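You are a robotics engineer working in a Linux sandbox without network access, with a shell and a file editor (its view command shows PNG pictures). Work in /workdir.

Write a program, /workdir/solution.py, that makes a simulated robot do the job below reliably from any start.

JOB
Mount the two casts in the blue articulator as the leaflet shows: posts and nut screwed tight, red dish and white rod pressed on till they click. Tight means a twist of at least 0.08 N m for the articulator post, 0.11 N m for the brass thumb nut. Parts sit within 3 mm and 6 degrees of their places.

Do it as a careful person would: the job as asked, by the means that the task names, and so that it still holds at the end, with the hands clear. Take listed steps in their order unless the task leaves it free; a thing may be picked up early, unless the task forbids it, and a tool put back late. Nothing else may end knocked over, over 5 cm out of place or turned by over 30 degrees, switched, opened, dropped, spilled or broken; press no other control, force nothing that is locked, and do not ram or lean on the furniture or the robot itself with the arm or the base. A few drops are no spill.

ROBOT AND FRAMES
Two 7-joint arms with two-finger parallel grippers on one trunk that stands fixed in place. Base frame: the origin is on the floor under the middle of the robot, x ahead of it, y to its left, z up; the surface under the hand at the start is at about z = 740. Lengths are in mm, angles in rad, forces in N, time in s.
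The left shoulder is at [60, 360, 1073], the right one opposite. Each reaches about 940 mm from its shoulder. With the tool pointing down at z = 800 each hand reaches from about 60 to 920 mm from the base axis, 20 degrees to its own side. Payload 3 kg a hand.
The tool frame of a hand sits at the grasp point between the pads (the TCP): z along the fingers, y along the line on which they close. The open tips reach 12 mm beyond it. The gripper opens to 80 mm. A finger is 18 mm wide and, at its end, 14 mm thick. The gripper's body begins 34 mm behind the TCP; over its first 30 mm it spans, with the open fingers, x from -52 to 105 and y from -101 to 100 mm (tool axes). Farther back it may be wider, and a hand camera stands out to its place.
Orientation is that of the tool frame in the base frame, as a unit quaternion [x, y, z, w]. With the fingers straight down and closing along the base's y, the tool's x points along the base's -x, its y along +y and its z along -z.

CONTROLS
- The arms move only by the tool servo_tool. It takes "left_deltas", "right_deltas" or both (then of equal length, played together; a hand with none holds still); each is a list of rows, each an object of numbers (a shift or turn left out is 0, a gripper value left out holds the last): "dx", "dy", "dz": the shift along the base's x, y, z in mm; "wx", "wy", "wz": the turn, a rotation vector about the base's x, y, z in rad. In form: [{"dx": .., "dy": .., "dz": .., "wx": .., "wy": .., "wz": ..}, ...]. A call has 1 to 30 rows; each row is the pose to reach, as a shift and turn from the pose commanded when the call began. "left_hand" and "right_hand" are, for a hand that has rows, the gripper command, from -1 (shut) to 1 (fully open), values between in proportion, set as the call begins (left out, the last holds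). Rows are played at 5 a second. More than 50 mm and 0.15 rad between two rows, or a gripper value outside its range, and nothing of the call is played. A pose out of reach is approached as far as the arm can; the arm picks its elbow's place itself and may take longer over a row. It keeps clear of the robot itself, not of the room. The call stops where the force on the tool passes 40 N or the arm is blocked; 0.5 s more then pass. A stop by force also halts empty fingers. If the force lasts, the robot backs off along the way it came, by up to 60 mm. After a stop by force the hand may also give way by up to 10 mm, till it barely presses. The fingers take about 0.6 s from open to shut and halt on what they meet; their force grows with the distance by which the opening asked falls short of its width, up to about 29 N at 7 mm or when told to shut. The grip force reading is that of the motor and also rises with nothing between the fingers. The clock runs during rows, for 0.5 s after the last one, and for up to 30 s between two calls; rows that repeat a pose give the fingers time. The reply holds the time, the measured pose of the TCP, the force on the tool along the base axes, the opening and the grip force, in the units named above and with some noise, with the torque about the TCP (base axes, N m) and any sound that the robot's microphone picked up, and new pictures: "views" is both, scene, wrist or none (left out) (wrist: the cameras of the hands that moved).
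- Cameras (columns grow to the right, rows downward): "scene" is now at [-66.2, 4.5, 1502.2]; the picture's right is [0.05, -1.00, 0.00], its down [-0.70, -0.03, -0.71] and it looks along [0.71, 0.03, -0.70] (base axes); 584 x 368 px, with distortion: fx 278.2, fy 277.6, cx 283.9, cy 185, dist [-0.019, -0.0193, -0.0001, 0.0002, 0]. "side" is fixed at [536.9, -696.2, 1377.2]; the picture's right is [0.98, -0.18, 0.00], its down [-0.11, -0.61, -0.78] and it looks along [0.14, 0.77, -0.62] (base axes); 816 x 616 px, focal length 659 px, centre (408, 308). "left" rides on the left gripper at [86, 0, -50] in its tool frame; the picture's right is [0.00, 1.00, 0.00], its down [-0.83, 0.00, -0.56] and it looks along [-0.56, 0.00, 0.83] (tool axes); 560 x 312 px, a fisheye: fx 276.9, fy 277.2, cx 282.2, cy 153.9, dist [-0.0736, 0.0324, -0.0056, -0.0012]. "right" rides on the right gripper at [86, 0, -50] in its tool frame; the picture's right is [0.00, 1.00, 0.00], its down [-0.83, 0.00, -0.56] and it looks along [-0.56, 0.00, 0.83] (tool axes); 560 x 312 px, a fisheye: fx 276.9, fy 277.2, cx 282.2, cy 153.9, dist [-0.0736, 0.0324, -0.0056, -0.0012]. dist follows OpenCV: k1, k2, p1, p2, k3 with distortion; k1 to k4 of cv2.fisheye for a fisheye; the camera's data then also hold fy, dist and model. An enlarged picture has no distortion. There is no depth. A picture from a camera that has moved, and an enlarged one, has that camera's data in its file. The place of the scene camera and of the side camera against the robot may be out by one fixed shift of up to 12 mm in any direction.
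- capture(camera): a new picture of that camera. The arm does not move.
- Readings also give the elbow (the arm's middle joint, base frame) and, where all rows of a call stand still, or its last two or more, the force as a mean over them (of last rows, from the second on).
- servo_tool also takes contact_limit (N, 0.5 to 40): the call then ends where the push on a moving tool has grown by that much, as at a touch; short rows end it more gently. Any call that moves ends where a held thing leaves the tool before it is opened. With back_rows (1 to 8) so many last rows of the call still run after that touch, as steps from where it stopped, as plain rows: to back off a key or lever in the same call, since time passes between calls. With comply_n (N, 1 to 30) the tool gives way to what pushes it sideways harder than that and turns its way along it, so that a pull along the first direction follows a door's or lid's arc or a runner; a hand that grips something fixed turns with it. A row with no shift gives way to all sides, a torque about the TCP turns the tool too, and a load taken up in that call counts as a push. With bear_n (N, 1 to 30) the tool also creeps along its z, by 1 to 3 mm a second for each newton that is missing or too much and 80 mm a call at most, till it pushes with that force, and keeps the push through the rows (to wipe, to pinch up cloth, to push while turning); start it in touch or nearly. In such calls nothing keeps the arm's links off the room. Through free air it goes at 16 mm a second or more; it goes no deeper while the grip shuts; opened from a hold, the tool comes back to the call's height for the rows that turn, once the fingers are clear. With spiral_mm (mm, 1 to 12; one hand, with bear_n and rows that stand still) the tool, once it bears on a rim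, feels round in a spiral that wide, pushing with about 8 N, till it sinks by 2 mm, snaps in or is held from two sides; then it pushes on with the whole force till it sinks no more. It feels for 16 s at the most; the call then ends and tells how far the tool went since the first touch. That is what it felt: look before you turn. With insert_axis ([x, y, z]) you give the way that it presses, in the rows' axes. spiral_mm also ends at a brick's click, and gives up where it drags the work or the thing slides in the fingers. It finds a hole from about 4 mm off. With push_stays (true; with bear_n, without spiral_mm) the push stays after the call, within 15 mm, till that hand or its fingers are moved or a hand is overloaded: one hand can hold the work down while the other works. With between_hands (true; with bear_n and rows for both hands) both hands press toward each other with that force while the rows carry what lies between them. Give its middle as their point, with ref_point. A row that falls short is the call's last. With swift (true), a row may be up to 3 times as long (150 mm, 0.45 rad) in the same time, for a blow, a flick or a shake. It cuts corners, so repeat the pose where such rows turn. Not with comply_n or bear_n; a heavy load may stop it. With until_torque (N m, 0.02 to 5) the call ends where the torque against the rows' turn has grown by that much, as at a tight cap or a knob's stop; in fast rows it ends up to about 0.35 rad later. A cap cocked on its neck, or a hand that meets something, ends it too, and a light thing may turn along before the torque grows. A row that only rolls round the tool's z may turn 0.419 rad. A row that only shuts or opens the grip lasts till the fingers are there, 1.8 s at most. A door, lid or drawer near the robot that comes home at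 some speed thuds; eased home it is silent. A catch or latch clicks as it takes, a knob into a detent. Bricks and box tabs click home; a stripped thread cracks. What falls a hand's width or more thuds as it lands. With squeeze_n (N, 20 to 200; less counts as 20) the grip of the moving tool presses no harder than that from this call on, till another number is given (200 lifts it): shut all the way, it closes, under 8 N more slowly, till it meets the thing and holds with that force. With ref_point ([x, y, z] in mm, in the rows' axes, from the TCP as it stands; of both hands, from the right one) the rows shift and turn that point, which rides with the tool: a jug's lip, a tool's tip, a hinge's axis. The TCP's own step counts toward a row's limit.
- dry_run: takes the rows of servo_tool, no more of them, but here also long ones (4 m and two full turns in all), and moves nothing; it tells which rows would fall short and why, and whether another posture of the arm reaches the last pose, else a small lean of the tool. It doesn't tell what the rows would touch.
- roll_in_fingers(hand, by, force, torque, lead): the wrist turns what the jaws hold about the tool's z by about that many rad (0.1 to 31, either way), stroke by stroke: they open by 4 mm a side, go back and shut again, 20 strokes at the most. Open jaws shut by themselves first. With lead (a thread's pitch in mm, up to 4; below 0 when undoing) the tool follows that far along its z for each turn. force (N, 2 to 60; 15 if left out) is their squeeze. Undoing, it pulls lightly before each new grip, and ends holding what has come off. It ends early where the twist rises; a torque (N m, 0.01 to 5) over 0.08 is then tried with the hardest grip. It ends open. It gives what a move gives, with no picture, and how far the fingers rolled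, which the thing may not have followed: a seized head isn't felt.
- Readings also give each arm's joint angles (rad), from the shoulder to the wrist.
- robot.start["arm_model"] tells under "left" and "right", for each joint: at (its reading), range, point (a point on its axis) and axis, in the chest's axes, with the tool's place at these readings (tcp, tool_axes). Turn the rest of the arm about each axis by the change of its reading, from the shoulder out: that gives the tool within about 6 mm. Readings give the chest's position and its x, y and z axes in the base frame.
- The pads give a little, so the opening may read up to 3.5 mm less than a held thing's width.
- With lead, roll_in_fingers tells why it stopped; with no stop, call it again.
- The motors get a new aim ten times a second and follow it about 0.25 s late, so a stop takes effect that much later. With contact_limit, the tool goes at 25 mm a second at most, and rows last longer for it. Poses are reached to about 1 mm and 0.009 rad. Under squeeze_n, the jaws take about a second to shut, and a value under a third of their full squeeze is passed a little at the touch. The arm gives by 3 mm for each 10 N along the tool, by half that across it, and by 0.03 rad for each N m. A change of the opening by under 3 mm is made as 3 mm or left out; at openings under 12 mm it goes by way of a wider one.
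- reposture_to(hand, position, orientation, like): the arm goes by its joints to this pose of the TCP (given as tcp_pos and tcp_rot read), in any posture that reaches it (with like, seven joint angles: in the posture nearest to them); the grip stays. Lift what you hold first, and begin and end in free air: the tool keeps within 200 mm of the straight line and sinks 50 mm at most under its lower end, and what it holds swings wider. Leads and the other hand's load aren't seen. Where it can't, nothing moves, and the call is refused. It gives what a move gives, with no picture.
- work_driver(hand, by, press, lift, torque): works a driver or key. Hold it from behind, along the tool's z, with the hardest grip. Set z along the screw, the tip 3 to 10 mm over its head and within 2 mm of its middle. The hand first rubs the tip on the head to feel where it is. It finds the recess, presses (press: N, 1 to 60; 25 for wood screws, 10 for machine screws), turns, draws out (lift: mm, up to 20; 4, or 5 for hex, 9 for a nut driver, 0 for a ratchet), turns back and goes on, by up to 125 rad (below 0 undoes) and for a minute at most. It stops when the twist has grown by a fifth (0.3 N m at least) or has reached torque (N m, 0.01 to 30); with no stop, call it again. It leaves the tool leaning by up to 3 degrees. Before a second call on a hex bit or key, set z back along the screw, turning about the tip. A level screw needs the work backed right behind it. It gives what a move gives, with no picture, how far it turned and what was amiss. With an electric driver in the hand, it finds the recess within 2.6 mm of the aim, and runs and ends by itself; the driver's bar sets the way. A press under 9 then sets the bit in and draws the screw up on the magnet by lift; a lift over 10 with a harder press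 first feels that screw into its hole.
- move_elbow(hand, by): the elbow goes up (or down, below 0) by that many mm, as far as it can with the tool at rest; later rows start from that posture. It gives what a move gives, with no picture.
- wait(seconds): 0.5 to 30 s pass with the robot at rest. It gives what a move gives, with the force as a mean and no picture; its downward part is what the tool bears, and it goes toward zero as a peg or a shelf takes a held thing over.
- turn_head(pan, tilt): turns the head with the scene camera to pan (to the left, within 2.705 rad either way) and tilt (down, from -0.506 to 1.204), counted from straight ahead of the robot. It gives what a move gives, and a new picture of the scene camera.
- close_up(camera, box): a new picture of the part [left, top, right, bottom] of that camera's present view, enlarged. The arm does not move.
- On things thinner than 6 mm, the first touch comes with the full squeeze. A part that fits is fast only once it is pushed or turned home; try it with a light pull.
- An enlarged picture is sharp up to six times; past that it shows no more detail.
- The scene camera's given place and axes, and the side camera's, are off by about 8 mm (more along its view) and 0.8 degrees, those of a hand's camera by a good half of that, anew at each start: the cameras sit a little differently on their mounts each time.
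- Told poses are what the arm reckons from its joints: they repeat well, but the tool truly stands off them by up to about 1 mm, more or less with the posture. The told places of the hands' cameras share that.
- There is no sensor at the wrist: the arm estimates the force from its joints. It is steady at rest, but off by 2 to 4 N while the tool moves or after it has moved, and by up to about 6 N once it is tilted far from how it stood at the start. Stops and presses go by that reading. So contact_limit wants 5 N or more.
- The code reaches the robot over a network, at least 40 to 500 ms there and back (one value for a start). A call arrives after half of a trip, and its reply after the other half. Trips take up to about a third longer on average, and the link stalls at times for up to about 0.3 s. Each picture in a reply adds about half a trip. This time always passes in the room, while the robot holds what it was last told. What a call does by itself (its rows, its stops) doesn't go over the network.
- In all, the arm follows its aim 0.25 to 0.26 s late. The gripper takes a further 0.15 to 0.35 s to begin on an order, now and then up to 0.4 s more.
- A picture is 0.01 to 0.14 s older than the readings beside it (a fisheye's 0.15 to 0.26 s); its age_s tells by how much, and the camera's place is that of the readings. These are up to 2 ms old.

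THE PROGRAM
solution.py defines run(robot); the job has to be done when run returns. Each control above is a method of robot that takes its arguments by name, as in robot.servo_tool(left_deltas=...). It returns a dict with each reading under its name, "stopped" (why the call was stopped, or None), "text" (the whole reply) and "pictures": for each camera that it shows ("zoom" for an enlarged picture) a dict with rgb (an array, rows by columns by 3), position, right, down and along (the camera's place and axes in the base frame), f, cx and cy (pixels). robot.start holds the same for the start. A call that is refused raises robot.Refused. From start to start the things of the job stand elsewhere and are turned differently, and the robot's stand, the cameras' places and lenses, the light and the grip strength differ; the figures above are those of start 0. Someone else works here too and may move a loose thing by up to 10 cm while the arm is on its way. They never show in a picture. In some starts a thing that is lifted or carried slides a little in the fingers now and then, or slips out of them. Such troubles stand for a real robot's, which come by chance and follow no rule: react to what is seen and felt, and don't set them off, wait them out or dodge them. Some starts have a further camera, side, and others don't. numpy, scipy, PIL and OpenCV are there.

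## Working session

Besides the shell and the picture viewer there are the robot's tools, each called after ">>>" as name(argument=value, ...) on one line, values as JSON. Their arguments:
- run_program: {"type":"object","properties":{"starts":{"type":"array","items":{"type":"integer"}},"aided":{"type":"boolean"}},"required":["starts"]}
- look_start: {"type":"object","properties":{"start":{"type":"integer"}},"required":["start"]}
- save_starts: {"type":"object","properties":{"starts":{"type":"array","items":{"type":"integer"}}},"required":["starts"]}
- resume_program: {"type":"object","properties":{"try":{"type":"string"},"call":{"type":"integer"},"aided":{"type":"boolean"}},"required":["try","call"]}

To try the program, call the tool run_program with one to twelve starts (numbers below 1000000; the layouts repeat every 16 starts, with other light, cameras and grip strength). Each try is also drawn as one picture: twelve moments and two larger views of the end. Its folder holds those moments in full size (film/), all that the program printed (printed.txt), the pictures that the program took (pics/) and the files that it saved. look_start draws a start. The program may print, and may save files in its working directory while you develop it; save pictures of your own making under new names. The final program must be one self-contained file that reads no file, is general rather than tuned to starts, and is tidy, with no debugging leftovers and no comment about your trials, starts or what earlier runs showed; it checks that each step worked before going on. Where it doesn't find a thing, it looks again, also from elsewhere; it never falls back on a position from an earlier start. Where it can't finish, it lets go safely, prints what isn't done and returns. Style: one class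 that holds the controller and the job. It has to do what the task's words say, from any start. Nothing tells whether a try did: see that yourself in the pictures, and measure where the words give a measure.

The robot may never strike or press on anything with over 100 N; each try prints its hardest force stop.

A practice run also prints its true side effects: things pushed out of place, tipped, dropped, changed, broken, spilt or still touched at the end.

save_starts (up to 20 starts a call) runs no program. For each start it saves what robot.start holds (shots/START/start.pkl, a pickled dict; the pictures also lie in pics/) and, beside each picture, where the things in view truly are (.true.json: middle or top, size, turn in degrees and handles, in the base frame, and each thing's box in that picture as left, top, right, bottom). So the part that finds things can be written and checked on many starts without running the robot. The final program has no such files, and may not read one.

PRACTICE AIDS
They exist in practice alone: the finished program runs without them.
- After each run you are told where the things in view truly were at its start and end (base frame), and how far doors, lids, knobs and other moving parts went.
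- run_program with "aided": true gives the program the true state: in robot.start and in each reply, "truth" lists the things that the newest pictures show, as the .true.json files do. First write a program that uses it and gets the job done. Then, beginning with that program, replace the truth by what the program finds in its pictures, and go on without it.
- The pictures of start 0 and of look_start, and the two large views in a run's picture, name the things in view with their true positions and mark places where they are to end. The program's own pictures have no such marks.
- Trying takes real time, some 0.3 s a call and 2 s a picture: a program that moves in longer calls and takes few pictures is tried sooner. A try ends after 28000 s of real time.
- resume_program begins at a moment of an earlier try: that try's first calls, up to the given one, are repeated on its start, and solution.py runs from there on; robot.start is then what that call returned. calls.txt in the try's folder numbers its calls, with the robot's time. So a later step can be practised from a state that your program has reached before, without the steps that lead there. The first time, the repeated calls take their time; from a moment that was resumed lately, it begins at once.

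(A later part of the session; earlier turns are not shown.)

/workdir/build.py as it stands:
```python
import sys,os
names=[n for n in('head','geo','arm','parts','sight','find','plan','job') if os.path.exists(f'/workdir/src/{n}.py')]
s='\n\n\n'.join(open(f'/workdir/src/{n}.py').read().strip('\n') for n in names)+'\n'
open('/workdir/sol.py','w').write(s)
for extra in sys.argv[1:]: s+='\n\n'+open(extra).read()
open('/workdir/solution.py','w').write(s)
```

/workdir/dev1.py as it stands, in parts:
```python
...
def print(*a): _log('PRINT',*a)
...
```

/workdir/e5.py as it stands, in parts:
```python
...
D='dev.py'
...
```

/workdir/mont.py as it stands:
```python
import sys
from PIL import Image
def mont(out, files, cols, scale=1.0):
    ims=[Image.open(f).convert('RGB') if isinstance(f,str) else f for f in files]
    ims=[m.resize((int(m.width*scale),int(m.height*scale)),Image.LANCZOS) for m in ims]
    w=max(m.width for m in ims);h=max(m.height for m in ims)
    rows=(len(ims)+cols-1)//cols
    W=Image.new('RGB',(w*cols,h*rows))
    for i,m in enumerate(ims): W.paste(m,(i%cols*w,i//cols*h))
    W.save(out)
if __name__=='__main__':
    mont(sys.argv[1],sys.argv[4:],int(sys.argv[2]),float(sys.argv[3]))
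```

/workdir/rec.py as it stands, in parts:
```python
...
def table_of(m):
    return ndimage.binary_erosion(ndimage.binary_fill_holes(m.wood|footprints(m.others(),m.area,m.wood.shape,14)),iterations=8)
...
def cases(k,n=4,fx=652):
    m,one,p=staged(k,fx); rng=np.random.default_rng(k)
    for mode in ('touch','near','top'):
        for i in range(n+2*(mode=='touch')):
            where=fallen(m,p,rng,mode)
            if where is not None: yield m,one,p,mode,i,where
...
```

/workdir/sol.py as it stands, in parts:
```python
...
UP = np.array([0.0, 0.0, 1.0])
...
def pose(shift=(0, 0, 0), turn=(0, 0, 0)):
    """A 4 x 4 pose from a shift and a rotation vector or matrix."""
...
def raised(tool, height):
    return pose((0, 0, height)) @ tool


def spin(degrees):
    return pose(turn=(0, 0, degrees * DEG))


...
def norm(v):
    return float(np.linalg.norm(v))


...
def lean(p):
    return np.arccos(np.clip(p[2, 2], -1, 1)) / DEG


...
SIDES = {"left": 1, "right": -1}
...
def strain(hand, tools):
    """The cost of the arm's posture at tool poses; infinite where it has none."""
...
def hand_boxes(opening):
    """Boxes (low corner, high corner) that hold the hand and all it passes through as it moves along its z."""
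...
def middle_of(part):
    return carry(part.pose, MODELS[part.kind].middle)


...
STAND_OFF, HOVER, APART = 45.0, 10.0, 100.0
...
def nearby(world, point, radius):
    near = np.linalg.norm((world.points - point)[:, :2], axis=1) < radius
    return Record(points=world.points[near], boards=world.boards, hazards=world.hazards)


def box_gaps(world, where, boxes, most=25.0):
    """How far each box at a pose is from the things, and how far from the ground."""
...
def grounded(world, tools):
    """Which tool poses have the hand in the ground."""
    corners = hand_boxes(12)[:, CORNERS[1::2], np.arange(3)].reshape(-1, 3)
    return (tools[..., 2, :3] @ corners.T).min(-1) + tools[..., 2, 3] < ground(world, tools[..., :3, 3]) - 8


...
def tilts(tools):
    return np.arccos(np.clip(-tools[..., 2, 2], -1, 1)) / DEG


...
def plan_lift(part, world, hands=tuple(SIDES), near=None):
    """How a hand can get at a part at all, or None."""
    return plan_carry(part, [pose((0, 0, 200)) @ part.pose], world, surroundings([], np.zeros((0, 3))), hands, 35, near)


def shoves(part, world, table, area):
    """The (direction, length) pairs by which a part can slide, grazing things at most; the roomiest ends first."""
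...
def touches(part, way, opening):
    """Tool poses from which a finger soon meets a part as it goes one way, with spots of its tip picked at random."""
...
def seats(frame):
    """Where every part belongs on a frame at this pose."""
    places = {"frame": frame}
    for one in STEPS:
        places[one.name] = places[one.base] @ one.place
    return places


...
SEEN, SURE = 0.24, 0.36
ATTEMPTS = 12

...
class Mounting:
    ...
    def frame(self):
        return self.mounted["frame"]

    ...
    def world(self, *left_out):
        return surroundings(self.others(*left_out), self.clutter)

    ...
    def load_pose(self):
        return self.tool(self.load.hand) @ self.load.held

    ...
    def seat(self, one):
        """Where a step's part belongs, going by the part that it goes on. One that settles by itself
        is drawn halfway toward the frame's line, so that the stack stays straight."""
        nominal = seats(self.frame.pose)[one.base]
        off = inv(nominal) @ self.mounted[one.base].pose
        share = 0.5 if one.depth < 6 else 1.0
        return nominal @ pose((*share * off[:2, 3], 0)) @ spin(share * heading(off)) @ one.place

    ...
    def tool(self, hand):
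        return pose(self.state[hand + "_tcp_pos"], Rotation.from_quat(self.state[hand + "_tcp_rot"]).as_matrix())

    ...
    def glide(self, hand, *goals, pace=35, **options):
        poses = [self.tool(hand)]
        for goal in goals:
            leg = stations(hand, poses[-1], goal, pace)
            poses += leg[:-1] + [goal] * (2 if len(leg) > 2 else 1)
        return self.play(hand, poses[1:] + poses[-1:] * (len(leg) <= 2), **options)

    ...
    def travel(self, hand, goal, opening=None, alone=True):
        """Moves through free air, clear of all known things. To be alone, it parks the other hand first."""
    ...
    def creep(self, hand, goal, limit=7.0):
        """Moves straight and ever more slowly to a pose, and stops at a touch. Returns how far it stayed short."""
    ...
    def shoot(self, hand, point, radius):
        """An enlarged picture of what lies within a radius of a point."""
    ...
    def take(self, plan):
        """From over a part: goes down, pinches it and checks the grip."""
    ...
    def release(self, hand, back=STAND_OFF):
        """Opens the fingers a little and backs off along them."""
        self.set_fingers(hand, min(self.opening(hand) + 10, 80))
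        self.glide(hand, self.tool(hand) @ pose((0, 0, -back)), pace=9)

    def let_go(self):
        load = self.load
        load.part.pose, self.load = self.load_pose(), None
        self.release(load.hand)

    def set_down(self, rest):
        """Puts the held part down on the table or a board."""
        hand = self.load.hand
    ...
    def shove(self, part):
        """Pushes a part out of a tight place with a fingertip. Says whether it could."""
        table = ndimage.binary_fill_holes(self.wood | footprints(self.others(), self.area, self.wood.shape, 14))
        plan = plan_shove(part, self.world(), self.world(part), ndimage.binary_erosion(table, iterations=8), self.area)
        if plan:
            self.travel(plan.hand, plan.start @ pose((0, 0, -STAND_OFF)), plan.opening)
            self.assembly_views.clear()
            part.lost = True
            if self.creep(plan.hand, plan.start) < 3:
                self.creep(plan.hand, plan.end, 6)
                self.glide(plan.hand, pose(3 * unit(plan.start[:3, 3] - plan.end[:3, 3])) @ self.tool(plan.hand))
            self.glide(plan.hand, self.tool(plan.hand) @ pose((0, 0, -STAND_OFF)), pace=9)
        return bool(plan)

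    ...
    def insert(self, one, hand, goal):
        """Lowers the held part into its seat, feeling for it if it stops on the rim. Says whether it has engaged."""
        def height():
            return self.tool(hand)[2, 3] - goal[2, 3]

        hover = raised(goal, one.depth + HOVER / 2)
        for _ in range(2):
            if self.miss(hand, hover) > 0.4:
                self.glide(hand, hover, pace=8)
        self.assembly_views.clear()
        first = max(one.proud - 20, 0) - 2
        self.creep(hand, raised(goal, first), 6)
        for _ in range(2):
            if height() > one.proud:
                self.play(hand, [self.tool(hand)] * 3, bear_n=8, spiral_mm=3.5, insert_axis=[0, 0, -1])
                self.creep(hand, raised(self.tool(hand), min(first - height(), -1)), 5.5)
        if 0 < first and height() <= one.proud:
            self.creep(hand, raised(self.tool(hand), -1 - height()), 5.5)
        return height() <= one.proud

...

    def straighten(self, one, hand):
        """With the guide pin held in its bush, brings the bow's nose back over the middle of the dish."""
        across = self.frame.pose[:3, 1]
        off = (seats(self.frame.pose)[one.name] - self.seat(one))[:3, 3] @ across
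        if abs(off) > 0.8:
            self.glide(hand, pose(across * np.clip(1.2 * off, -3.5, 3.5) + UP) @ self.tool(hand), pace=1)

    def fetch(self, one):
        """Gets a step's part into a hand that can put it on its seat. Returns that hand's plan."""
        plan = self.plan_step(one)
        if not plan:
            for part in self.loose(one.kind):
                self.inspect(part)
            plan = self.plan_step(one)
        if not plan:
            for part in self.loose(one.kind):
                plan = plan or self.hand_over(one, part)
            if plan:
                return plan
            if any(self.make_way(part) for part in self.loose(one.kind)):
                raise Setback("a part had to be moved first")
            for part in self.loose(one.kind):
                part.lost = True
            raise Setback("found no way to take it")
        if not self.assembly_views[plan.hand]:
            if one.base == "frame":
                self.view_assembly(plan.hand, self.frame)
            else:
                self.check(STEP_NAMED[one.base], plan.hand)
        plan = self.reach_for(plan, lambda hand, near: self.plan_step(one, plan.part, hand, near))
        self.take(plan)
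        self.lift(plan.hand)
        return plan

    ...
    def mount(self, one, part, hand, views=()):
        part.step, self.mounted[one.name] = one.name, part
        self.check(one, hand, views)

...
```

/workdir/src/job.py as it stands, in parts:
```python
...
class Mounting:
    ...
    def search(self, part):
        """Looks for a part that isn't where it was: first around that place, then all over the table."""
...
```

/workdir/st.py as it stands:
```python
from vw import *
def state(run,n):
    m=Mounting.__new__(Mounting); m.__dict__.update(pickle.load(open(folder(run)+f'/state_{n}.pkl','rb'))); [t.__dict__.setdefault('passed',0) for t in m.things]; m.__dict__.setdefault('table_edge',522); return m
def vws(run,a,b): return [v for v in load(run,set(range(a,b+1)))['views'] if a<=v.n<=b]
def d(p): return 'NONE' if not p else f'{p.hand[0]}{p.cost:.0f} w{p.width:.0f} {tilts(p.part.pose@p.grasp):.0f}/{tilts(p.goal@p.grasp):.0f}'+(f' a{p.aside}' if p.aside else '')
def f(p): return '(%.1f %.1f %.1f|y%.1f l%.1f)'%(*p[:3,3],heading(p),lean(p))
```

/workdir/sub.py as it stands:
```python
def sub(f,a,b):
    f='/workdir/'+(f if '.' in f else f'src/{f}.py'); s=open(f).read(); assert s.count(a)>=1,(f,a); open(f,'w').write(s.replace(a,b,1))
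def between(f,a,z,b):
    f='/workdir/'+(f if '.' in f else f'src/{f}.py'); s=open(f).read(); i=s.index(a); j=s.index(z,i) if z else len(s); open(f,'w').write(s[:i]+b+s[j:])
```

```bash
cd /workdir && grep -E "shove|creep|FOUND|PRINT|take |real|snap" runs/034_start95/log.txt | cut -c1-130 | head -36
```

```text
  1281 #8 shove rod
  1330      creep short -0.3 (782.4 166.6 761.0|y90 t27.1)
  1333      creep short 0.6 (758.1 167.7 762.1|y90 t26.8)
  1337 PRINT white rod: a part had to be moved first
  1349      FOUND (662.1 161.5 747.0|y179.2 l89.6) mid [684. 161. 747.] []
  1362 #27 shove rod
  1404      creep short 0.2 (669.3 167.0 761.4|y-90 t27.0)
  1407      creep short 100.3 (644.4 167.8 763.1|y-90 t27.0)
  1410 PRINT white rod: a part had to be moved first
  1429      FOUND (647.8 161.2 747.4|y-179.8 l89.8) mid [670. 161. 748.] []
  1446 #47 shove rod
  1488      creep short 0.4 (654.8 162.8 761.0|y-80 t26.7)
  1491      creep short 79.0 (628.8 158.3 762.7|y-80 t26.7)
  1494 PRINT white rod: a part had to be moved first
  1513      FOUND (633.2 157.6 747.7|y-179.3 l89.7) mid [655. 158. 748.] []
  1530 #67 shove rod
  1574      creep short -0.1 (639.6 161.5 758.2|y-80 t27.1)
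  1576      creep short 58.8 (613.6 157.2 760.2|y-80 t27.1)
  1579 PRINT white rod: a part had to be moved first
  1599      FOUND (616.6 155.5 747.6|y175.6 l89.5) mid [638. 154. 748.] []
  1616 #87 shove rod
  1657      creep short -0.4 (623.8 154.5 756.6|y-80 t15.0)
  1662      creep short 0.1 (559.4 143.5 757.3|y-80 t15.0)
  1665 PRINT white rod: a part had to be moved first
  1684      FOUND (556.3 147.1 747.6|y171.6 l89.5) mid [578. 144. 748.] []
  1742 #111 take rod left cost10.4 (565.1 145.6 756.1|y-9 t21.7) -> (702.7 285.7 764.0|y-90 t22.0) open30 aside0
  1750      creep short 0.6 (564.8 145.6 756.7|y-8 t21.8)
  1766      creep short 2.0 (702.2 285.3 763.8|y-90 t22.1)
  1770 PRINT white rod: a part had to be moved first
  1797 #133 take rod left cost9.7 (703.0 266.6 764.4|y-90 t21.4) -> (706.6 89.9 901.2|y-91 t68.0) open30 aside0
  1803      creep short 0.4 (703.4 267.1 765.0|y-90 t21.3)
  1818      creep short -0.2 (706.6 89.5 921.7|y-92 t68.3)
  1824      creep short 3.9 (706.2 89.5 903.3|y-91 t68.6)
  1824    #145 servo {'contact_limit': 29} [706.1  89.6 901.8] F [-8. -1. 27.] w 13.0 | heard: snap
  1863 #161 take guide pin right cost1.2 (728.3 -102.7 879.1|y138 t0.2) -> (584.7 82.9 898.4|y134 t0.0) open32 aside0
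  1869      creep short 0.6 (728.5 -102.3 879.7|y137 t0.2)
```

```bash
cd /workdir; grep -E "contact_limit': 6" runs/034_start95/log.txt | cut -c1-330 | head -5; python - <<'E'
from PIL import Image,ImageDraw
import glob
from mont import mont
fs=sorted(glob.glob('/workdir/runs/034_start95/pics/*_zoom.png'),key=lambda f:int(f.split('/')[-1].split('_')[0])); print(len(fs),[f.split('/')[-1][:3] for f in fs[:30]])
E
```

```text
  1404    #31 servo {'contact_limit': 6} [644.4 167.8 763.1] F [-2. -1.  4.] w 79.8 | stopped in row 8 (left hand): the force on the tool changed by as much as was asked; the commanded pose now lies on the row's line, as far along as the tool got
  1488    #51 servo {'contact_limit': 6} [628.8 158.3 762.7] F [-2. -0.  5.] w 79.8 | stopped in row 8 (left hand): the force on the tool changed by as much as was asked; the commanded pose now lies on the row's line, as far along as the tool got
  1574    #71 servo {'contact_limit': 6} [613.6 157.2 760.2] F [-2. -1.  4.] w 80.0 | stopped in row 8 (left hand): the force on the tool changed by as much as was asked; the commanded pose now lies on the row's line, as far along as the tool got
  1821    #144 servo {'contact_limit': 6} [706.2  89.5 903.3] F [-3. -3.  0.] w 13.0 | stopped in row 11 (left hand): the force on the tool changed by as much as was asked; the commanded pose now lies on the row's line, as far along as the tool got
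60 ['450', '453', '455', '457', '458', '467', '469', '471', '473', '475', '477', '478', '487', '489', '492', '494', '496', '498', '499', '508', '510', '513', '515', '517', '519', '520', '529', '531', '534', '536']
```

```bash
cd /workdir && python - <<'E'
from sub import *
sub('job','self.creep(plan.hand, plan.end, 6)','self.creep(plan.hand, plan.end, 11)')
sub('job','ATTEMPTS = 12','ATTEMPTS = 16')
E
python build.py dev.py; cat > t67.py <<'E'
from rec import *
for m,one,p,mode,i,where in cases(10):
    if (mode,i) not in (('near',3),('touch',2)): continue
    p.pose=where; print(mode,middle_of(p).round(),where[:3,2].round(2))
    A=nearby(m.world(p),middle_of(p),370); B=nearby(m.world(),middle_of(p),370)
    c=m.clutter; c=c[np.linalg.norm((c-middle_of(p))[:,:2],axis=1)<160]; print(' clutter',len(c),len(c) and (c.min(0).round(),c.max(0).round()))
    S=shoves(p,A,table_of(m),m.area); D={}
    for w,l in S: a=round(np.degrees(np.arctan2(w[1],w[0]))); D[a]=max(D.get(a,0),l)
    print(' ',sorted(D.items()))
    for a in (90,-90):
      for op in (0,80):
        way=spin(a)[:3,0]; T=touches(p,way,op)[::3]; c=np.array([strain(h,T) for h in SIDES]); ok=np.flatnonzero((c.min(0)<8)&~grounded(B,T))
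        G=np.array([box_gaps(B,T[n],hand_boxes(op),12)[0] for n in ok]); print('  ',a,op,len(ok),'free',(G.min(1)>0.9).sum(),'fewest',[ (round(tilts(T[ok[n]])),np.flatnonzero(G[n]<0.9).tolist()) for n in np.argsort((G<0.9).sum(1))[:4]])
E
python t67.py
```

```text
touch [764.  85. 748.] [-0.93 -0.37  0.  ]
 clutter 190 (array([871.,  21., 760.]), array([921., 151., 930.]))
  [(-90, 80), (-80, 100), (-70, 100), (-60, 120), (-50, 120), (-40, 120), (-30, 120), (-20, 100), (-10, 80), (0, 80), (10, 80), (20, 60), (30, 80), (40, 120), (50, 120), (60, 120), (70, 80), (80, 80), (90, 80)]
   90 0 298 free 0 fewest [(0, [7, 8, 9, 12, 13]), (15, [6, 7, 8, 12, 13]), (15, [6, 7, 8, 12, 13]), (27, [6, 7, 8, 12, 13])]
   90 80 326 free 0 fewest [(15, [6, 7, 12]), (15, [6, 7, 12]), (15, [6, 7, 12]), (38, [0, 6, 7, 12])]
   -90 0 295 free 0 fewest [(60, [6, 9]), (15, [9, 10, 13]), (0, [10, 11, 13]), (15, [9, 10, 13])]
   -90 80 266 free 0 fewest [(0, [9, 13]), (0, [11, 13]), (0, [9, 13]), (0, [9, 13])]
near [791.  46. 748.] [ 0.99 -0.15  0.  ]
 clutter 387 (array([871., -29., 760.]), array([951., 151., 930.]))
  [(-170, 20), (-160, 20), (-150, 20), (-140, 20), (-130, 40), (-120, 60), (-110, 60), (-100, 60), (-90, 60), (-80, 60), (-70, 120), (-60, 120), (-50, 120), (-40, 120), (-30, 100), (-20, 80), (-10, 60), (0, 60), (10, 60), (20, 60), (30, 60), (40, 60), (50, 60), (60, 80), (70, 120), (80, 120), (90, 120), (100, 120), (110, 80), (120, 40), (130, 40), (140, 20), (150, 20), (160, 20), (170, 20), (180, 20)]
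   90 0 129 free 0 fewest [(27, [3, 10]), (27, [3, 10]), (27, [9, 10]), (27, [9, 10])]
   90 80 161 free 0 fewest [(0, [10, 11]), (0, [9, 10]), (0, [9, 10]), (0, [9, 10])]
   -90 0 257 free 0 fewest [(0, [10, 11]), (0, [9, 10]), (60, [6, 7]), (0, [9, 10])]
   -90 80 250 free 0 fewest [(15, [9]), (15, [9, 13]), (0, [9, 10]), (0, [10, 11])]
```

>>> resume_program(try="031_start95", call=402)

```text
start 95: the program ran to its end; ended at 2799 s after 674 calls; force stops 0; side effects: ar plate top on the floor; ar bow on the floor; ar nut on the floor; ar rest on the floor; picture: runs/035_start95/film.png
truly, at the start (base frame, mm): blue articulator frame middle [750.0, 80.0, 755.0], turned -90.0 degrees; black mounting plate middle [639.0, 217.0, 754.0], turned -88.0 degrees; yellow lower cast middle [637.0, 304.0, 769.0], turned -88.0 degrees; purple bite record middle [608.0, 387.0, 753.0], turned 149.0 degrees; green upper cast middle [736.0, 387.0, 769.0], turned -158.0 degrees; orange mounting plate middle [734.0, 303.0, 765.0], turned -88.0 degrees; blue articulator bow middle [700.0, -210.0, 765.0], turned -90.0 degrees; guide pin middle [728.0, -103.0, 819.0], turned -90.0 degrees; articulator post middle [700.0, -55.0, 800.0], turned -90.0 degrees; articulator post middle [762.0, -55.0, 800.0], turned -90.0 degrees; red guide dish middle [737.0, 219.0, 754.0], turned -88.0 degrees; brass thumb nut middle [656.0, -39.0, 755.0], turned -138.0 degrees; white rest rod middle [672.0, -104.0, 755.0], turned 113.0 degrees; grey cast board middle [684.0, 310.0, 744.0], turned -88.0 degrees; address label middle [659.0, -380.0, 815.0], turned -90.0 degrees; wooden parts board middle [700.0, -155.0, 765.0], turned -90.0 degrees
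truly, at the end (base frame, mm): blue articulator frame middle [652.0, 80.0, 755.0], turned -90.0 degrees; black mounting plate middle [658.0, 80.0, 764.0], turned -89.0 degrees; yellow lower cast middle [656.0, 80.0, 787.0], turned -89.0 degrees; purple bite record middle [647.0, 80.0, 810.0], turned -90.0 degrees; green upper cast middle [656.0, 80.0, 833.0], turned -90.0 degrees; orange mounting plate middle [454.0, 57.0, 34.0], turned 98.0 degrees; blue articulator bow middle [450.0, 55.0, 32.0], turned 96.0 degrees; guide pin middle [551.0, 69.0, 746.0], turned -18.0 degrees; articulator post middle [722.0, 135.0, 810.0], turned -89.0 degrees; articulator post middle [722.0, 25.0, 811.0], turned -86.0 degrees; red guide dish middle [584.0, 80.0, 764.0], turned -93.0 degrees; brass thumb nut middle [458.0, 50.0, 23.0], turned -180.0 degrees; white rest rod middle [509.0, 53.0, 20.0], turned 20.0 degrees; folded teal t-shirt middle [694.0, 582.0, 792.0], turned -90.0 degrees; address label middle [659.0, -380.0, 815.0], turned -90.0 degrees; folded teal t-shirt middle [695.0, 583.0, 771.0], turned -89.0 degrees
  2798 PRINT Not done: bow, nut, white rod, guide pin.
```

```bash
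cd /workdir; grep -E "shove|creep|FOUND|PRINT|take |real|snap|limit': 11" runs/035_start95/log.txt | cut -c1-130 | head -24
```

```text
  1281 #8 shove rod
  1322      creep short 0.7 (688.1 169.0 758.9|y-90 t26.9)
  1326      creep short -0.2 (662.2 168.9 757.7|y-90 t26.9)
  1329 PRINT white rod: a part had to be moved first
  1348      FOUND (658.6 161.0 747.1|y-179.8 l89.7) mid [681. 161. 747.] []
  1363 #27 shove rod
  1405      creep short -0.7 (666.2 166.5 760.7|y-90 t27.1)
  1413      creep short -0.5 (540.3 167.3 760.8|y-90 t27.1)
  1416 PRINT white rod: a part had to be moved first
  1436      FOUND (579.6 152.2 747.4|y-175.7 l89.5) mid [602. 154. 748.] []
  1487 #53 take rod left cost6.6 (601.5 153.5 756.1|y-86 t22.0) -> (702.7 268.1 762.6|y-90 t8.0) open60 aside0
  1494      creep short -0.0 (601.6 154.0 755.9|y-86 t21.8)
  1505      creep short 2.6 (702.0 267.7 762.7|y-90 t7.8)
  1508 PRINT white rod: a part had to be moved first
  1527 #73 take rod left cost9.9 (709.2 269.4 764.3|y0 t21.3) -> (706.6 90.0 901.0|y-91 t68.0) open30 aside0
  1533      creep short 0.1 (709.7 270.0 764.2|y0 t21.4)
  1551      creep short -0.5 (706.2 90.0 920.2|y-91 t68.0)
  1557      creep short 4.2 (706.2 90.1 902.3|y-91 t68.6)
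  1557    #85 servo {'contact_limit': 29} [706.1  90.2 901. ] F [-9. -3. 24.] w 13.0 | heard: snap
  1600 #101 take guide pin right cost1.1 (728.4 -102.5 878.7|y91 t0.2) -> (584.6 83.8 899.1|y89 t0.0) open32 aside0
  1606      creep short 0.2 (728.7 -102.6 878.9|y91 t0.3)
  1614 PRINT guide pin: the guide pin slipped out of the fingers
  1633      FOUND (592.6 -35.2 744.9|y-59.3 l88.6) mid [557.  25. 747.] []
  1652 #123 take guide pin right cost9.9 (525.3 77.7 756.9|y121 t39.9) -> (584.6 74.4 899.6|y89 t46.0) open32 aside0
```

```bash
cd /workdir; awk '$1>=1600 && $1<=1790' runs/035_start95/log.txt | cut -c1-200 | head -75
```

```text
  1600      fit measure guide pin 2 0.61/0.51 (728.8 -102.6 747.7|y3.6 l0.2) d [-0.1 -0.  -0.4]
  1600      fit measure guide pin 1 0.52/0.41 (728.8 -102.4 747.8|y1.2 l0.2) d [-0.1  0.2  0. ]
  1600 #101 take guide pin right cost1.1 (728.4 -102.5 878.7|y91 t0.2) -> (584.6 83.8 899.1|y89 t0.0) open32 aside0
  1606      creep short 0.2 (728.7 -102.6 878.9|y91 t0.3)
  1607      width 15.8
  1610    #106 servo {} [585.5 -19.3 933.6] F [-1.  1. -0.] w 0.0 | stopped in row 11 (right hand): the held thing left the tool; the commanded pose is now the measured one
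  1612 #106 catch_up 
  1614 PRINT guide pin: the guide pin slipped out of the fingers
  1614 #107 place guide pin
  1614 #107 search guide pin
  1633      FOUND (592.6 -35.2 744.9|y-59.3 l88.6) mid [557.  25. 747.] []
  1644      fit follow_frame frame 2 0.74/0.68 (652.3 80.4 740.0|y0.3 l0.0) d [ 0.1 -0.4 -0.1]
  1644      fit likeliest bow 2 0.70/0.59 (658.7 81.9 850.8|y-1.1 l0.5) d [ 0.   0.  -0.2]
  1644      fit likeliest bow 2 0.70/0.59 (658.7 81.9 850.8|y-1.1 l0.5) d [ 0.4  1.5 -0. ]
  1644      CHECK bow (0.4 1.5 -0.0|y-1.4 l0.5) nominal (0.4 1.5 -0.0|y-1.4 l0.5)
  1652      fit measure guide pin 2 0.55/0.49 (593.2 -33.9 738.5|y-52.8 l85.9) d [-6.4  1.2  0.7]
  1652      fit measure guide pin 1 0.51/0.46 (593.2 -34.1 739.1|y-52.9 l86.4) d [ 0.6 -0.2 -0.1]
  1652 #123 take guide pin right cost9.9 (525.3 77.7 756.9|y121 t39.9) -> (584.6 74.4 899.6|y89 t46.0) open32 aside0
  1658      creep short -0.4 (526.1 77.7 756.8|y121 t39.9)
  1661      width 14.8
  1676      creep short -0.3 (584.3 74.3 1026.4|y89 t46.1)
  1676      held [0.3 0.2 0.2] [-0.3 -0.   0.2]
  1676      fit follow_frame frame 1 0.00/0.00 (652.3 80.4 740.0|y0.3 l0.0) d [0. 0. 0.]
  1676      fit follow_frame frame 3 0.75/0.68 (652.3 80.4 740.0|y0.3 l0.0) d [-0.  0. -0.]
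  1676      fit refit bow 3 0.69/0.58 (658.7 81.9 850.7|y-1.1 l0.4) d [-0.1 -0.  -0. ]
  1676 #131 insert guide pin right 
  1683      creep short 0.2 (584.2 73.1 986.5|y89 t46.7)
  1683    #135 servo {'contact_limit': 5.5} [584.2  73.5 941.1] F [-1.  0.  4.] w 14.8 | stopped in row 12 (right hand): the force on the tool changed by as much as was asked; the commanded pose now l
  1686      creep short 41.8 (584.2 73.5 941.1|y89 t46.7)
  1686      insert True [-0.4 -0.8 40.8]
  1687    #137 servo {} [583.4  41.  971.6] F [-1.  0.  2.] w 24.8 | heard: thud, thud
  1694      fit follow_frame frame 2 0.68/0.56 (651.7 80.9 739.6|y0.3 l0.1) d [-0.6  0.5 -0.4]
  1694      fit refit bow 2 0.08/0.03 (657.9 81.5 850.1|y-1.5 l0.4) d [-0.1 -0.9 -0.3]
  1694      fit likeliest guide pin 2 0.14/0.02 (583.3 88.4 770.1|y-1.0 l1.6) d [-0.8  4.7  2.5]
  1694      fit likeliest guide pin 2 0.14/0.02 (583.3 88.4 770.1|y-1.0 l1.6) d [-0.8  4.7  2.5]
  1705      fit follow_frame frame 4 0.63/0.52 (651.9 80.6 739.7|y0.3 l0.1) d [ 0.2 -0.2  0.1]
  1705      fit refit bow 4 0.06/0.02 (657.7 82.2 850.0|y-2.5 l0.2) d [-0.6  0.1 -0.4]
  1705      fit likeliest guide pin 4 0.11/0.04 (580.1 87.8 768.5|y-1.1 l2.4) d [-4.3  4.2  0.8]
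  1705      fit likeliest guide pin 4 0.11/0.04 (580.1 87.8 768.5|y-1.1 l2.4) d [-4.3  4.2  0.8]
  1705 PRINT guide pin: the guide pin doesn't sit in its place
  1705 #144 place guide pin
  1705 #144 search guide pin
  1732      FOUND (565.3 139.4 744.4|y79.2 l88.3) mid [552.  70. 747.] []
  1756      fit follow_frame frame 2 0.66/0.52 (652.3 81.2 739.3|y0.2 l0.0) d [ 0.4  0.6 -0.4]
  1756      fit likeliest bow 2 0.04/0.01 (658.5 84.1 847.0|y-0.5 l5.2) d [-0.3  1.4 -3. ]
  1756      fit likeliest bow 2 0.04/0.01 (658.9 80.5 848.8|y0.6 l3.1) d [ 0.6 -0.7 -1.3]
  1772      fit follow_frame frame 4 0.66/0.55 (652.4 81.3 739.6|y0.2 l0.0) d [0.1 0.1 0.3]
  1772      fit likeliest bow 4 0.05/0.02 (655.9 81.0 851.2|y-0.6 l2.1) d [-2.9 -1.8  0.9]
  1772      fit likeliest bow 4 0.05/0.02 (655.9 81.1 851.2|y-0.6 l2.1) d [-2.6 -0.3  0.8]
  1772 PRINT guide pin: the bow doesn't sit in its place
  1772 #161 place bow
  1772 #161 search bow
```

```bash
cd /workdir && sed -n 1,400p runs/035_start95/calls.txt | awk '$2>=1660 && $2<=1692' | head -20; python - <<'E'
from PIL import Image,ImageDraw
import glob
from mont import mont
d='/workdir/runs/035_start95'
calls=[(int(l.split()[0]),float(l.split()[1])) for l in open(d+'/calls.txt') if 'close_up' in l]
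fs=sorted(glob.glob(d+'/pics/*_zoom.png'),key=lambda f:int(f.split('/')[-1].split('_')[0])); print(len(fs),len(calls))
calls=calls[-len(fs):]
sel=[(c,f) for c,f in zip(calls,fs) if 1650<c[1]<1693]; print([c for c,f in sel])
mont('/workdir/m.png',[Image.open(f).convert('RGB') for c,f in sel][-4:],4,0.55)
E
```

```text
294 421
[(525, 1652.7), (533, 1676.7), (540, 1689.4)]
```

View /workdir/m.png

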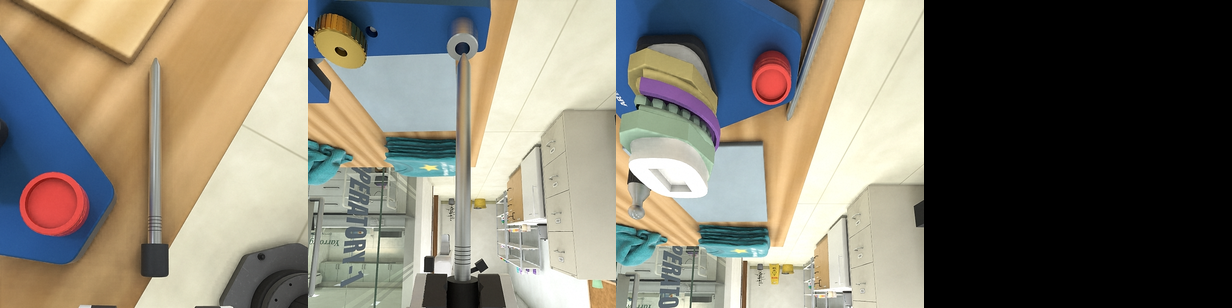

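```bash
cd /workdir; python - <<'E'
import glob,re
rows=[]
for f in sorted(glob.glob('/workdir/runs/0[2-3]*/log.txt')):
    L=open(f).read().split('\n')
    for i,l in enumerate(L):
        if 'insert guide pin' in l:
            for j in range(i+1,min(i+14,len(L))):
                m=re.search(r'insert (True|False) \[(.*)\]',L[j])
                if m:
                    t=re.findall(r' t([\d.]+)\)',' '.join(L[i:j]))
                    chk=next((x for x in L[j:j+30] if 'CHECK guide pin' in x or 'PRINT' in x),'')
                    rows.append((f.split('/')[-2],float(t[-1]) if t else -1,[float(x) for x in m.group(2).split()],chk.strip()[5:75])); break
print(len(rows),'insertions;',sum(r[2][2]<3 and r[1]<10 for r in rows),'plain')
for r in rows:
    if r[2][2]>=3 or r[1]>=10: print(r)
E
grep -n -B3 -A3 '"guide pin"' src/job.py | sed -n 1,5p >/dev/null; grep -n "guide pin" src/*.py | cut -c1-170
```

```text
38 insertions; 34 plain
('022_start49', 10.0, [0.2, 0.9, 0.1], '     CHECK guide pin (-0.1 -0.6 0.5|y-0.0 l0.7) nominal (0.8 0.2 0.5|y')
('024_start65', 10.4, [0.2, 0.3, -0.6], '     CHECK guide pin (-0.2 -1.1 0.3|y-0.0 l0.9) nominal (-0.4 -0.7 0.3')
('029_start81', 10.3, [-0.3, -0.4, 0.2], '     CHECK guide pin (-0.6 -0.4 0.4|y-0.0 l0.5) nominal (0.0 0.2 0.4|y')
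('035_start95', 46.7, [-0.4, -0.8, 40.8], "PRINT guide pin: the guide pin doesn't sit in its place")
src/find.py:7:         "guide pin": ((0,), (20, 45)), "fallen pin": ((90,), (50, 70, 82, 98, 110)), "bow": ((0,), (8, 25, 50, 180))}
src/find.py:142:        colours = np.sqrt(colours * agreement(MODELS["guide pin"], where, views, scenery))
src/job.py:5:                "post", "post", "guide pin", "rod", "cast board")
src/job.py:14:    return 55 if kind == "guide pin" else 32
src/job.py:272:        pin = self.loose("guide pin")[0]
src/job.py:288:        scenery, kinds = self.scenery(part), [part.kind] + ["fallen pin"] * (part.kind == "guide pin")
src/job.py:663:        """With the guide pin held in its bush, brings the bow's nose back over the middle of the dish."""
src/job.py:718:        if one.kind == "guide pin" and self.tool(plan.hand)[2, 3] < goal[2, 3] + 6:
src/job.py:721:        if one.kind == "guide pin":
src/parts.py:85:    "guide pin": [(lathe([(0.8, 0), (4, 7), (4, 123)]), "steel"), (lathe([(8, 123), (8, 140), (7, 141)]), "black")],
src/parts.py:92:SLENDER = ("post", "rod", "guide pin")
src/parts.py:97:# The guide pin's shaft mirrors the table while it stands, and has a colour of its own once it lies.
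src/parts.py:98:MODELS["fallen pin"] = build([(rings, role.replace("steel", "silver")) for rings, role in SOLIDS["guide pin"]])
src/parts.py:173:    "guide pin": grip((0, 0, 131), AROUND, 16) + grip((0, 0, 100), AROUND, 8, 4) + grip((0, 0, 65), AROUND, 8, 10),
src/parts.py:196:    leaflet_step("guide pin", "guide pin", "bow", (-74, 0, -82.8), 116.8, 108),
src/plan.py:89:    if lean(where) < np.clip(150 / model.high[1], 4, 10) and abs(flat[2, 3] - floor) < 3 and kind != "guide pin":
src/plan.py:301:    costs = [cost(rest, 2 * abs(lean(rest) - 90) if load.kind == "guide pin" else lean(rest)) for rest in on_spots]
src/plan.py:313:    tilts_at_rest = [0] * (kind != "guide pin") + [90] * (toppled and kind in SLENDER or kind == "guide pin")
```

```bash
cd /workdir && cat > e26.py <<'E'
from sub import *
sub('job','''        """Lowers the held part into its seat, feeling for it if it stops on the rim. Says whether it has engaged."""
''','''        """Lowers the held part into its seat, feeling for it if it stops on the rim. Says whether it has engaged.

        A guide pin that wasn't taken standing may hang askew and bind in its bush, so it is only led halfway down.
        """
''')
sub('job','''            self.creep(hand, raised(self.tool(hand), -1 - height()), 5.5)
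''','''            last = 68 if lean(self.load.origin) > 10 else -1
            self.creep(hand, raised(self.tool(hand), min(last - height(), -1)), 5.5)
''')
between('job','    def straighten(','    def fetch(','''    def leave_pin(self, one, plan, goal):
        """By the guide pin in its bush, brings the bow's nose back over the middle of the dish, and lets go.
        A pin that isn't down yet is first let slide the rest of the way, and taken again. Returns the hand."""
        part, hand = plan.part, plan.hand
        if self.tool(hand)[2, 3] > goal[2, 3] + 6:
            self.let_go()
            part.pose = self.seat(one)
            self.mount(one, part, hand)
            plan = plan_lift(part, self.world())
            if not plan:
                return hand
            hand = plan.hand
            self.travel(hand, part.pose @ plan.grasp @ pose((0, 0, -STAND_OFF)), plan.opening)
            self.take(plan)
        self.load, across = None, self.frame.pose[:3, 1]
        off = (seats(self.frame.pose)[one.name] - self.seat(one))[:3, 3] @ across
        if abs(off) > 0.8:
            self.glide(hand, pose(across * np.clip(1.2 * off, -3.5, 3.5) + UP) @ self.tool(hand), pace=1)
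        self.release(hand)
        self.assembly_views.clear()
        part.pose = self.seat(one)
        return hand

''')
sub('job','''        if one.kind == "guide pin" and self.tool(plan.hand)[2, 3] < goal[2, 3] + 6:
            self.straighten(one, plan.hand)
        self.let_go()
        if one.kind == "guide pin":
            plan.part.pose = self.seat(one)
        self.mount(one, plan.part, plan.hand, [self.shoot(plan.hand, middle_of(plan.part), 110)])
''','''        hand = self.leave_pin(one, plan, goal) if one.kind == "guide pin" else self.let_go()
        self.mount(one, plan.part, hand, [self.shoot(hand, middle_of(plan.part), 110)])
''')
sub('job','''    def let_go(self):
        load = self.load
        load.part.pose, self.load = self.load_pose(), None
        self.release(load.hand)
''','''    def let_go(self):
        """Leaves the held part where it is. Returns the hand that held it."""
        load = self.load
        load.part.pose, self.load = self.load_pose(), None
        self.release(load.hand)
        return load.hand
''')
E
python e26.py; python build.py dev.py; ls runs/035_start95/state_*; echo "035_start95 107" > resume.txt; sed -n 505,511p runs/035_start95/calls.txt
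```

```text
runs/035_start95/state_1.pkl
runs/035_start95/state_107.pkl
runs/035_start95/state_13.pkl
runs/035_start95/state_144.pkl
runs/035_start95/state_161.pkl
runs/035_start95/state_223.pkl
runs/035_start95/state_253.pkl
runs/035_start95/state_283.pkl
runs/035_start95/state_313.pkl
runs/035_start95/state_34.pkl
runs/035_start95/state_343.pkl
runs/035_start95/state_373.pkl
runs/035_start95/state_403.pkl
runs/035_start95/state_433.pkl
runs/035_start95/state_463.pkl
runs/035_start95/state_493.pkl
runs/035_start95/state_523.pkl
runs/035_start95/state_553.pkl
runs/035_start95/state_583.pkl
runs/035_start95/state_613.pkl
runs/035_start95/state_63.pkl
runs/035_start95/state_643.pkl
runs/035_start95/state_91.pkl
505 1605.7 s servo_tool
506 1607.0 s servo_tool
507 1609.5 s servo_tool
508 1612.5 s servo_tool
509 1614.4 s servo_tool
510 1615.9 s servo_tool
511 1616.1 s close_up
```

>>> resume_program(try="035_start95", call=509)

```text
start 95: the program ran to its end; ended at 2130 s after 192 calls; force stops 0; side effects: none; picture: runs/036_start95/film.png
truly, at the start (base frame, mm): blue articulator frame middle [750.0, 80.0, 755.0], turned -90.0 degrees; black mounting plate middle [639.0, 217.0, 754.0], turned -88.0 degrees; yellow lower cast middle [637.0, 304.0, 769.0], turned -88.0 degrees; purple bite record middle [608.0, 387.0, 753.0], turned 149.0 degrees; green upper cast middle [736.0, 387.0, 769.0], turned -158.0 degrees; orange mounting plate middle [734.0, 303.0, 765.0], turned -88.0 degrees; blue articulator bow middle [700.0, -210.0, 765.0], turned -90.0 degrees; guide pin middle [728.0, -103.0, 819.0], turned -90.0 degrees; articulator post middle [700.0, -55.0, 800.0], turned -90.0 degrees; articulator post middle [762.0, -55.0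, 800.0], turned -90.0 degrees; red guide dish middle [737.0, 219.0, 754.0], turned -88.0 degrees; brass thumb nut middle [656.0, -39.0, 755.0], turned -138.0 degrees; white rest rod middle [672.0, -104.0, 755.0], turned 113.0 degrees; grey cast board middle [684.0, 310.0, 744.0], turned -88.0 degrees; address label middle [659.0, -380.0, 815.0], turned -90.0 degrees; wooden parts board middle [700.0, -155.0, 765.0], turned -90.0 degrees
truly, at the end (base frame, mm): blue articulator frame middle [652.0, 80.0, 755.0], turned -90.0 degrees; black mounting plate middle [658.0, 81.0, 764.0], turned -90.0 degrees; yellow lower cast middle [655.0, 80.0, 787.0], turned -91.0 degrees; purple bite record middle [647.0, 80.0, 810.0], turned -91.0 degrees; green upper cast middle [654.0, 80.0, 833.0], turned -91.0 degrees; orange mounting plate middle [656.0, 80.0, 867.0], turned -92.0 degrees; blue articulator bow middle [651.0, 80.0, 868.0], turned -90.0 degrees; guide pin middle [583.0, 80.0, 839.0], turned 82.0 degrees; articulator post middle [722.0, 135.0, 810.0], turned -89.0 degrees; articulator post middle [722.0, 25.0, 811.0], turned -86.0 degrees; red guide dish middle [584.0, 80.0, 764.0], turned -93.0 degrees; brass thumb nut middle [656.0, 80.0, 880.0], turned -165.0 degrees; white rest rod middle [905.0, 190.0, 747.0], turned -139.0 degrees; folded teal t-shirt middle [694.0, 582.0, 792.0], turned -90.0 degrees; address label middle [659.0, -380.0, 815.0], turned -90.0 degrees; folded teal t-shirt middle [695.0, 583.0, 771.0], turned -89.0 degrees
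  2130 PRINT The casts are mounted.
```

```bash
cd /workdir && grep -v "  fit " runs/036_start95/log.txt | cut -c1-150 | head -30
```

```text
035_start95 107
  1615 #1 place guide pin
  1615 #1 search guide pin
  1688 PRINT guide pin: the guide pin isn't in sight
  1688 #33 place guide pin
  1688 #33 search guide pin
  1717 #39 untangle left
  1779      FOUND (744.5 128.7 739.0|y-117.6 l23.0) mid [757. 153. 804.] []
  1798      CHECK bow (-1.0 -0.9 -0.0|y0.5 l0.3) nominal (-1.0 -0.9 -0.0|y0.5 l0.3)
  1806 PRINT guide pin: the guide pin isn't where it was
  1806 #75 place guide pin
  1806 #75 search guide pin
  1862    #99 servo {} [ 660.8 -144.2 1014.2] F [-2.  0. -0.] w 0.0 | heard: thud, thud / stopped in row 5 (right hand): the held thing left the tool;
  1864 #99 untangle right
  1868 PRINT guide pin: the right arm didn't get there (stopped in row 5 (right hand): the held thing left the tool; the commanded pose is now the mea
  1868 #101 place guide pin
  1868 #101 search guide pin
  1946      FOUND (679.7 -74.8 752.7|y-179.5 l90.4) mid [750. -74. 752.] []
  1946 #134 inspect guide pin
  1970 #142 hand_over guide pin guide pin
  2013 #148 take guide pin right cost18.1 (779.2 -74.2 761.3|y1 t0.2) -> (583.2 -121.3 1009.0|y90 t0.0) open24 aside0
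  2028      creep short -0.4 (779.7 -74.0 760.9|y1 t0.2)
  2030      width 6.8
  2046      held [-0.  -0.2  0.6] [ 0.  -0.3 -0. ]
  2046 #156 take guide pin left cost0.6 (583.2 -90.4 999.9|y90 t89.8) -> (583.2 79.7 898.4|y-89 t0.0) open30 aside0
  2052      creep short 0.2 (583.8 -90.2 1000.5|y90 t89.9)
  2054      width 15.6
  2084      creep short 0.8 (583.7 79.4 1025.7|y-89 t0.3)
  2084      held [-0.5  1.1  0.2] [-0.1  0.1  0.1]
  2084 #171 insert guide pin left 
```

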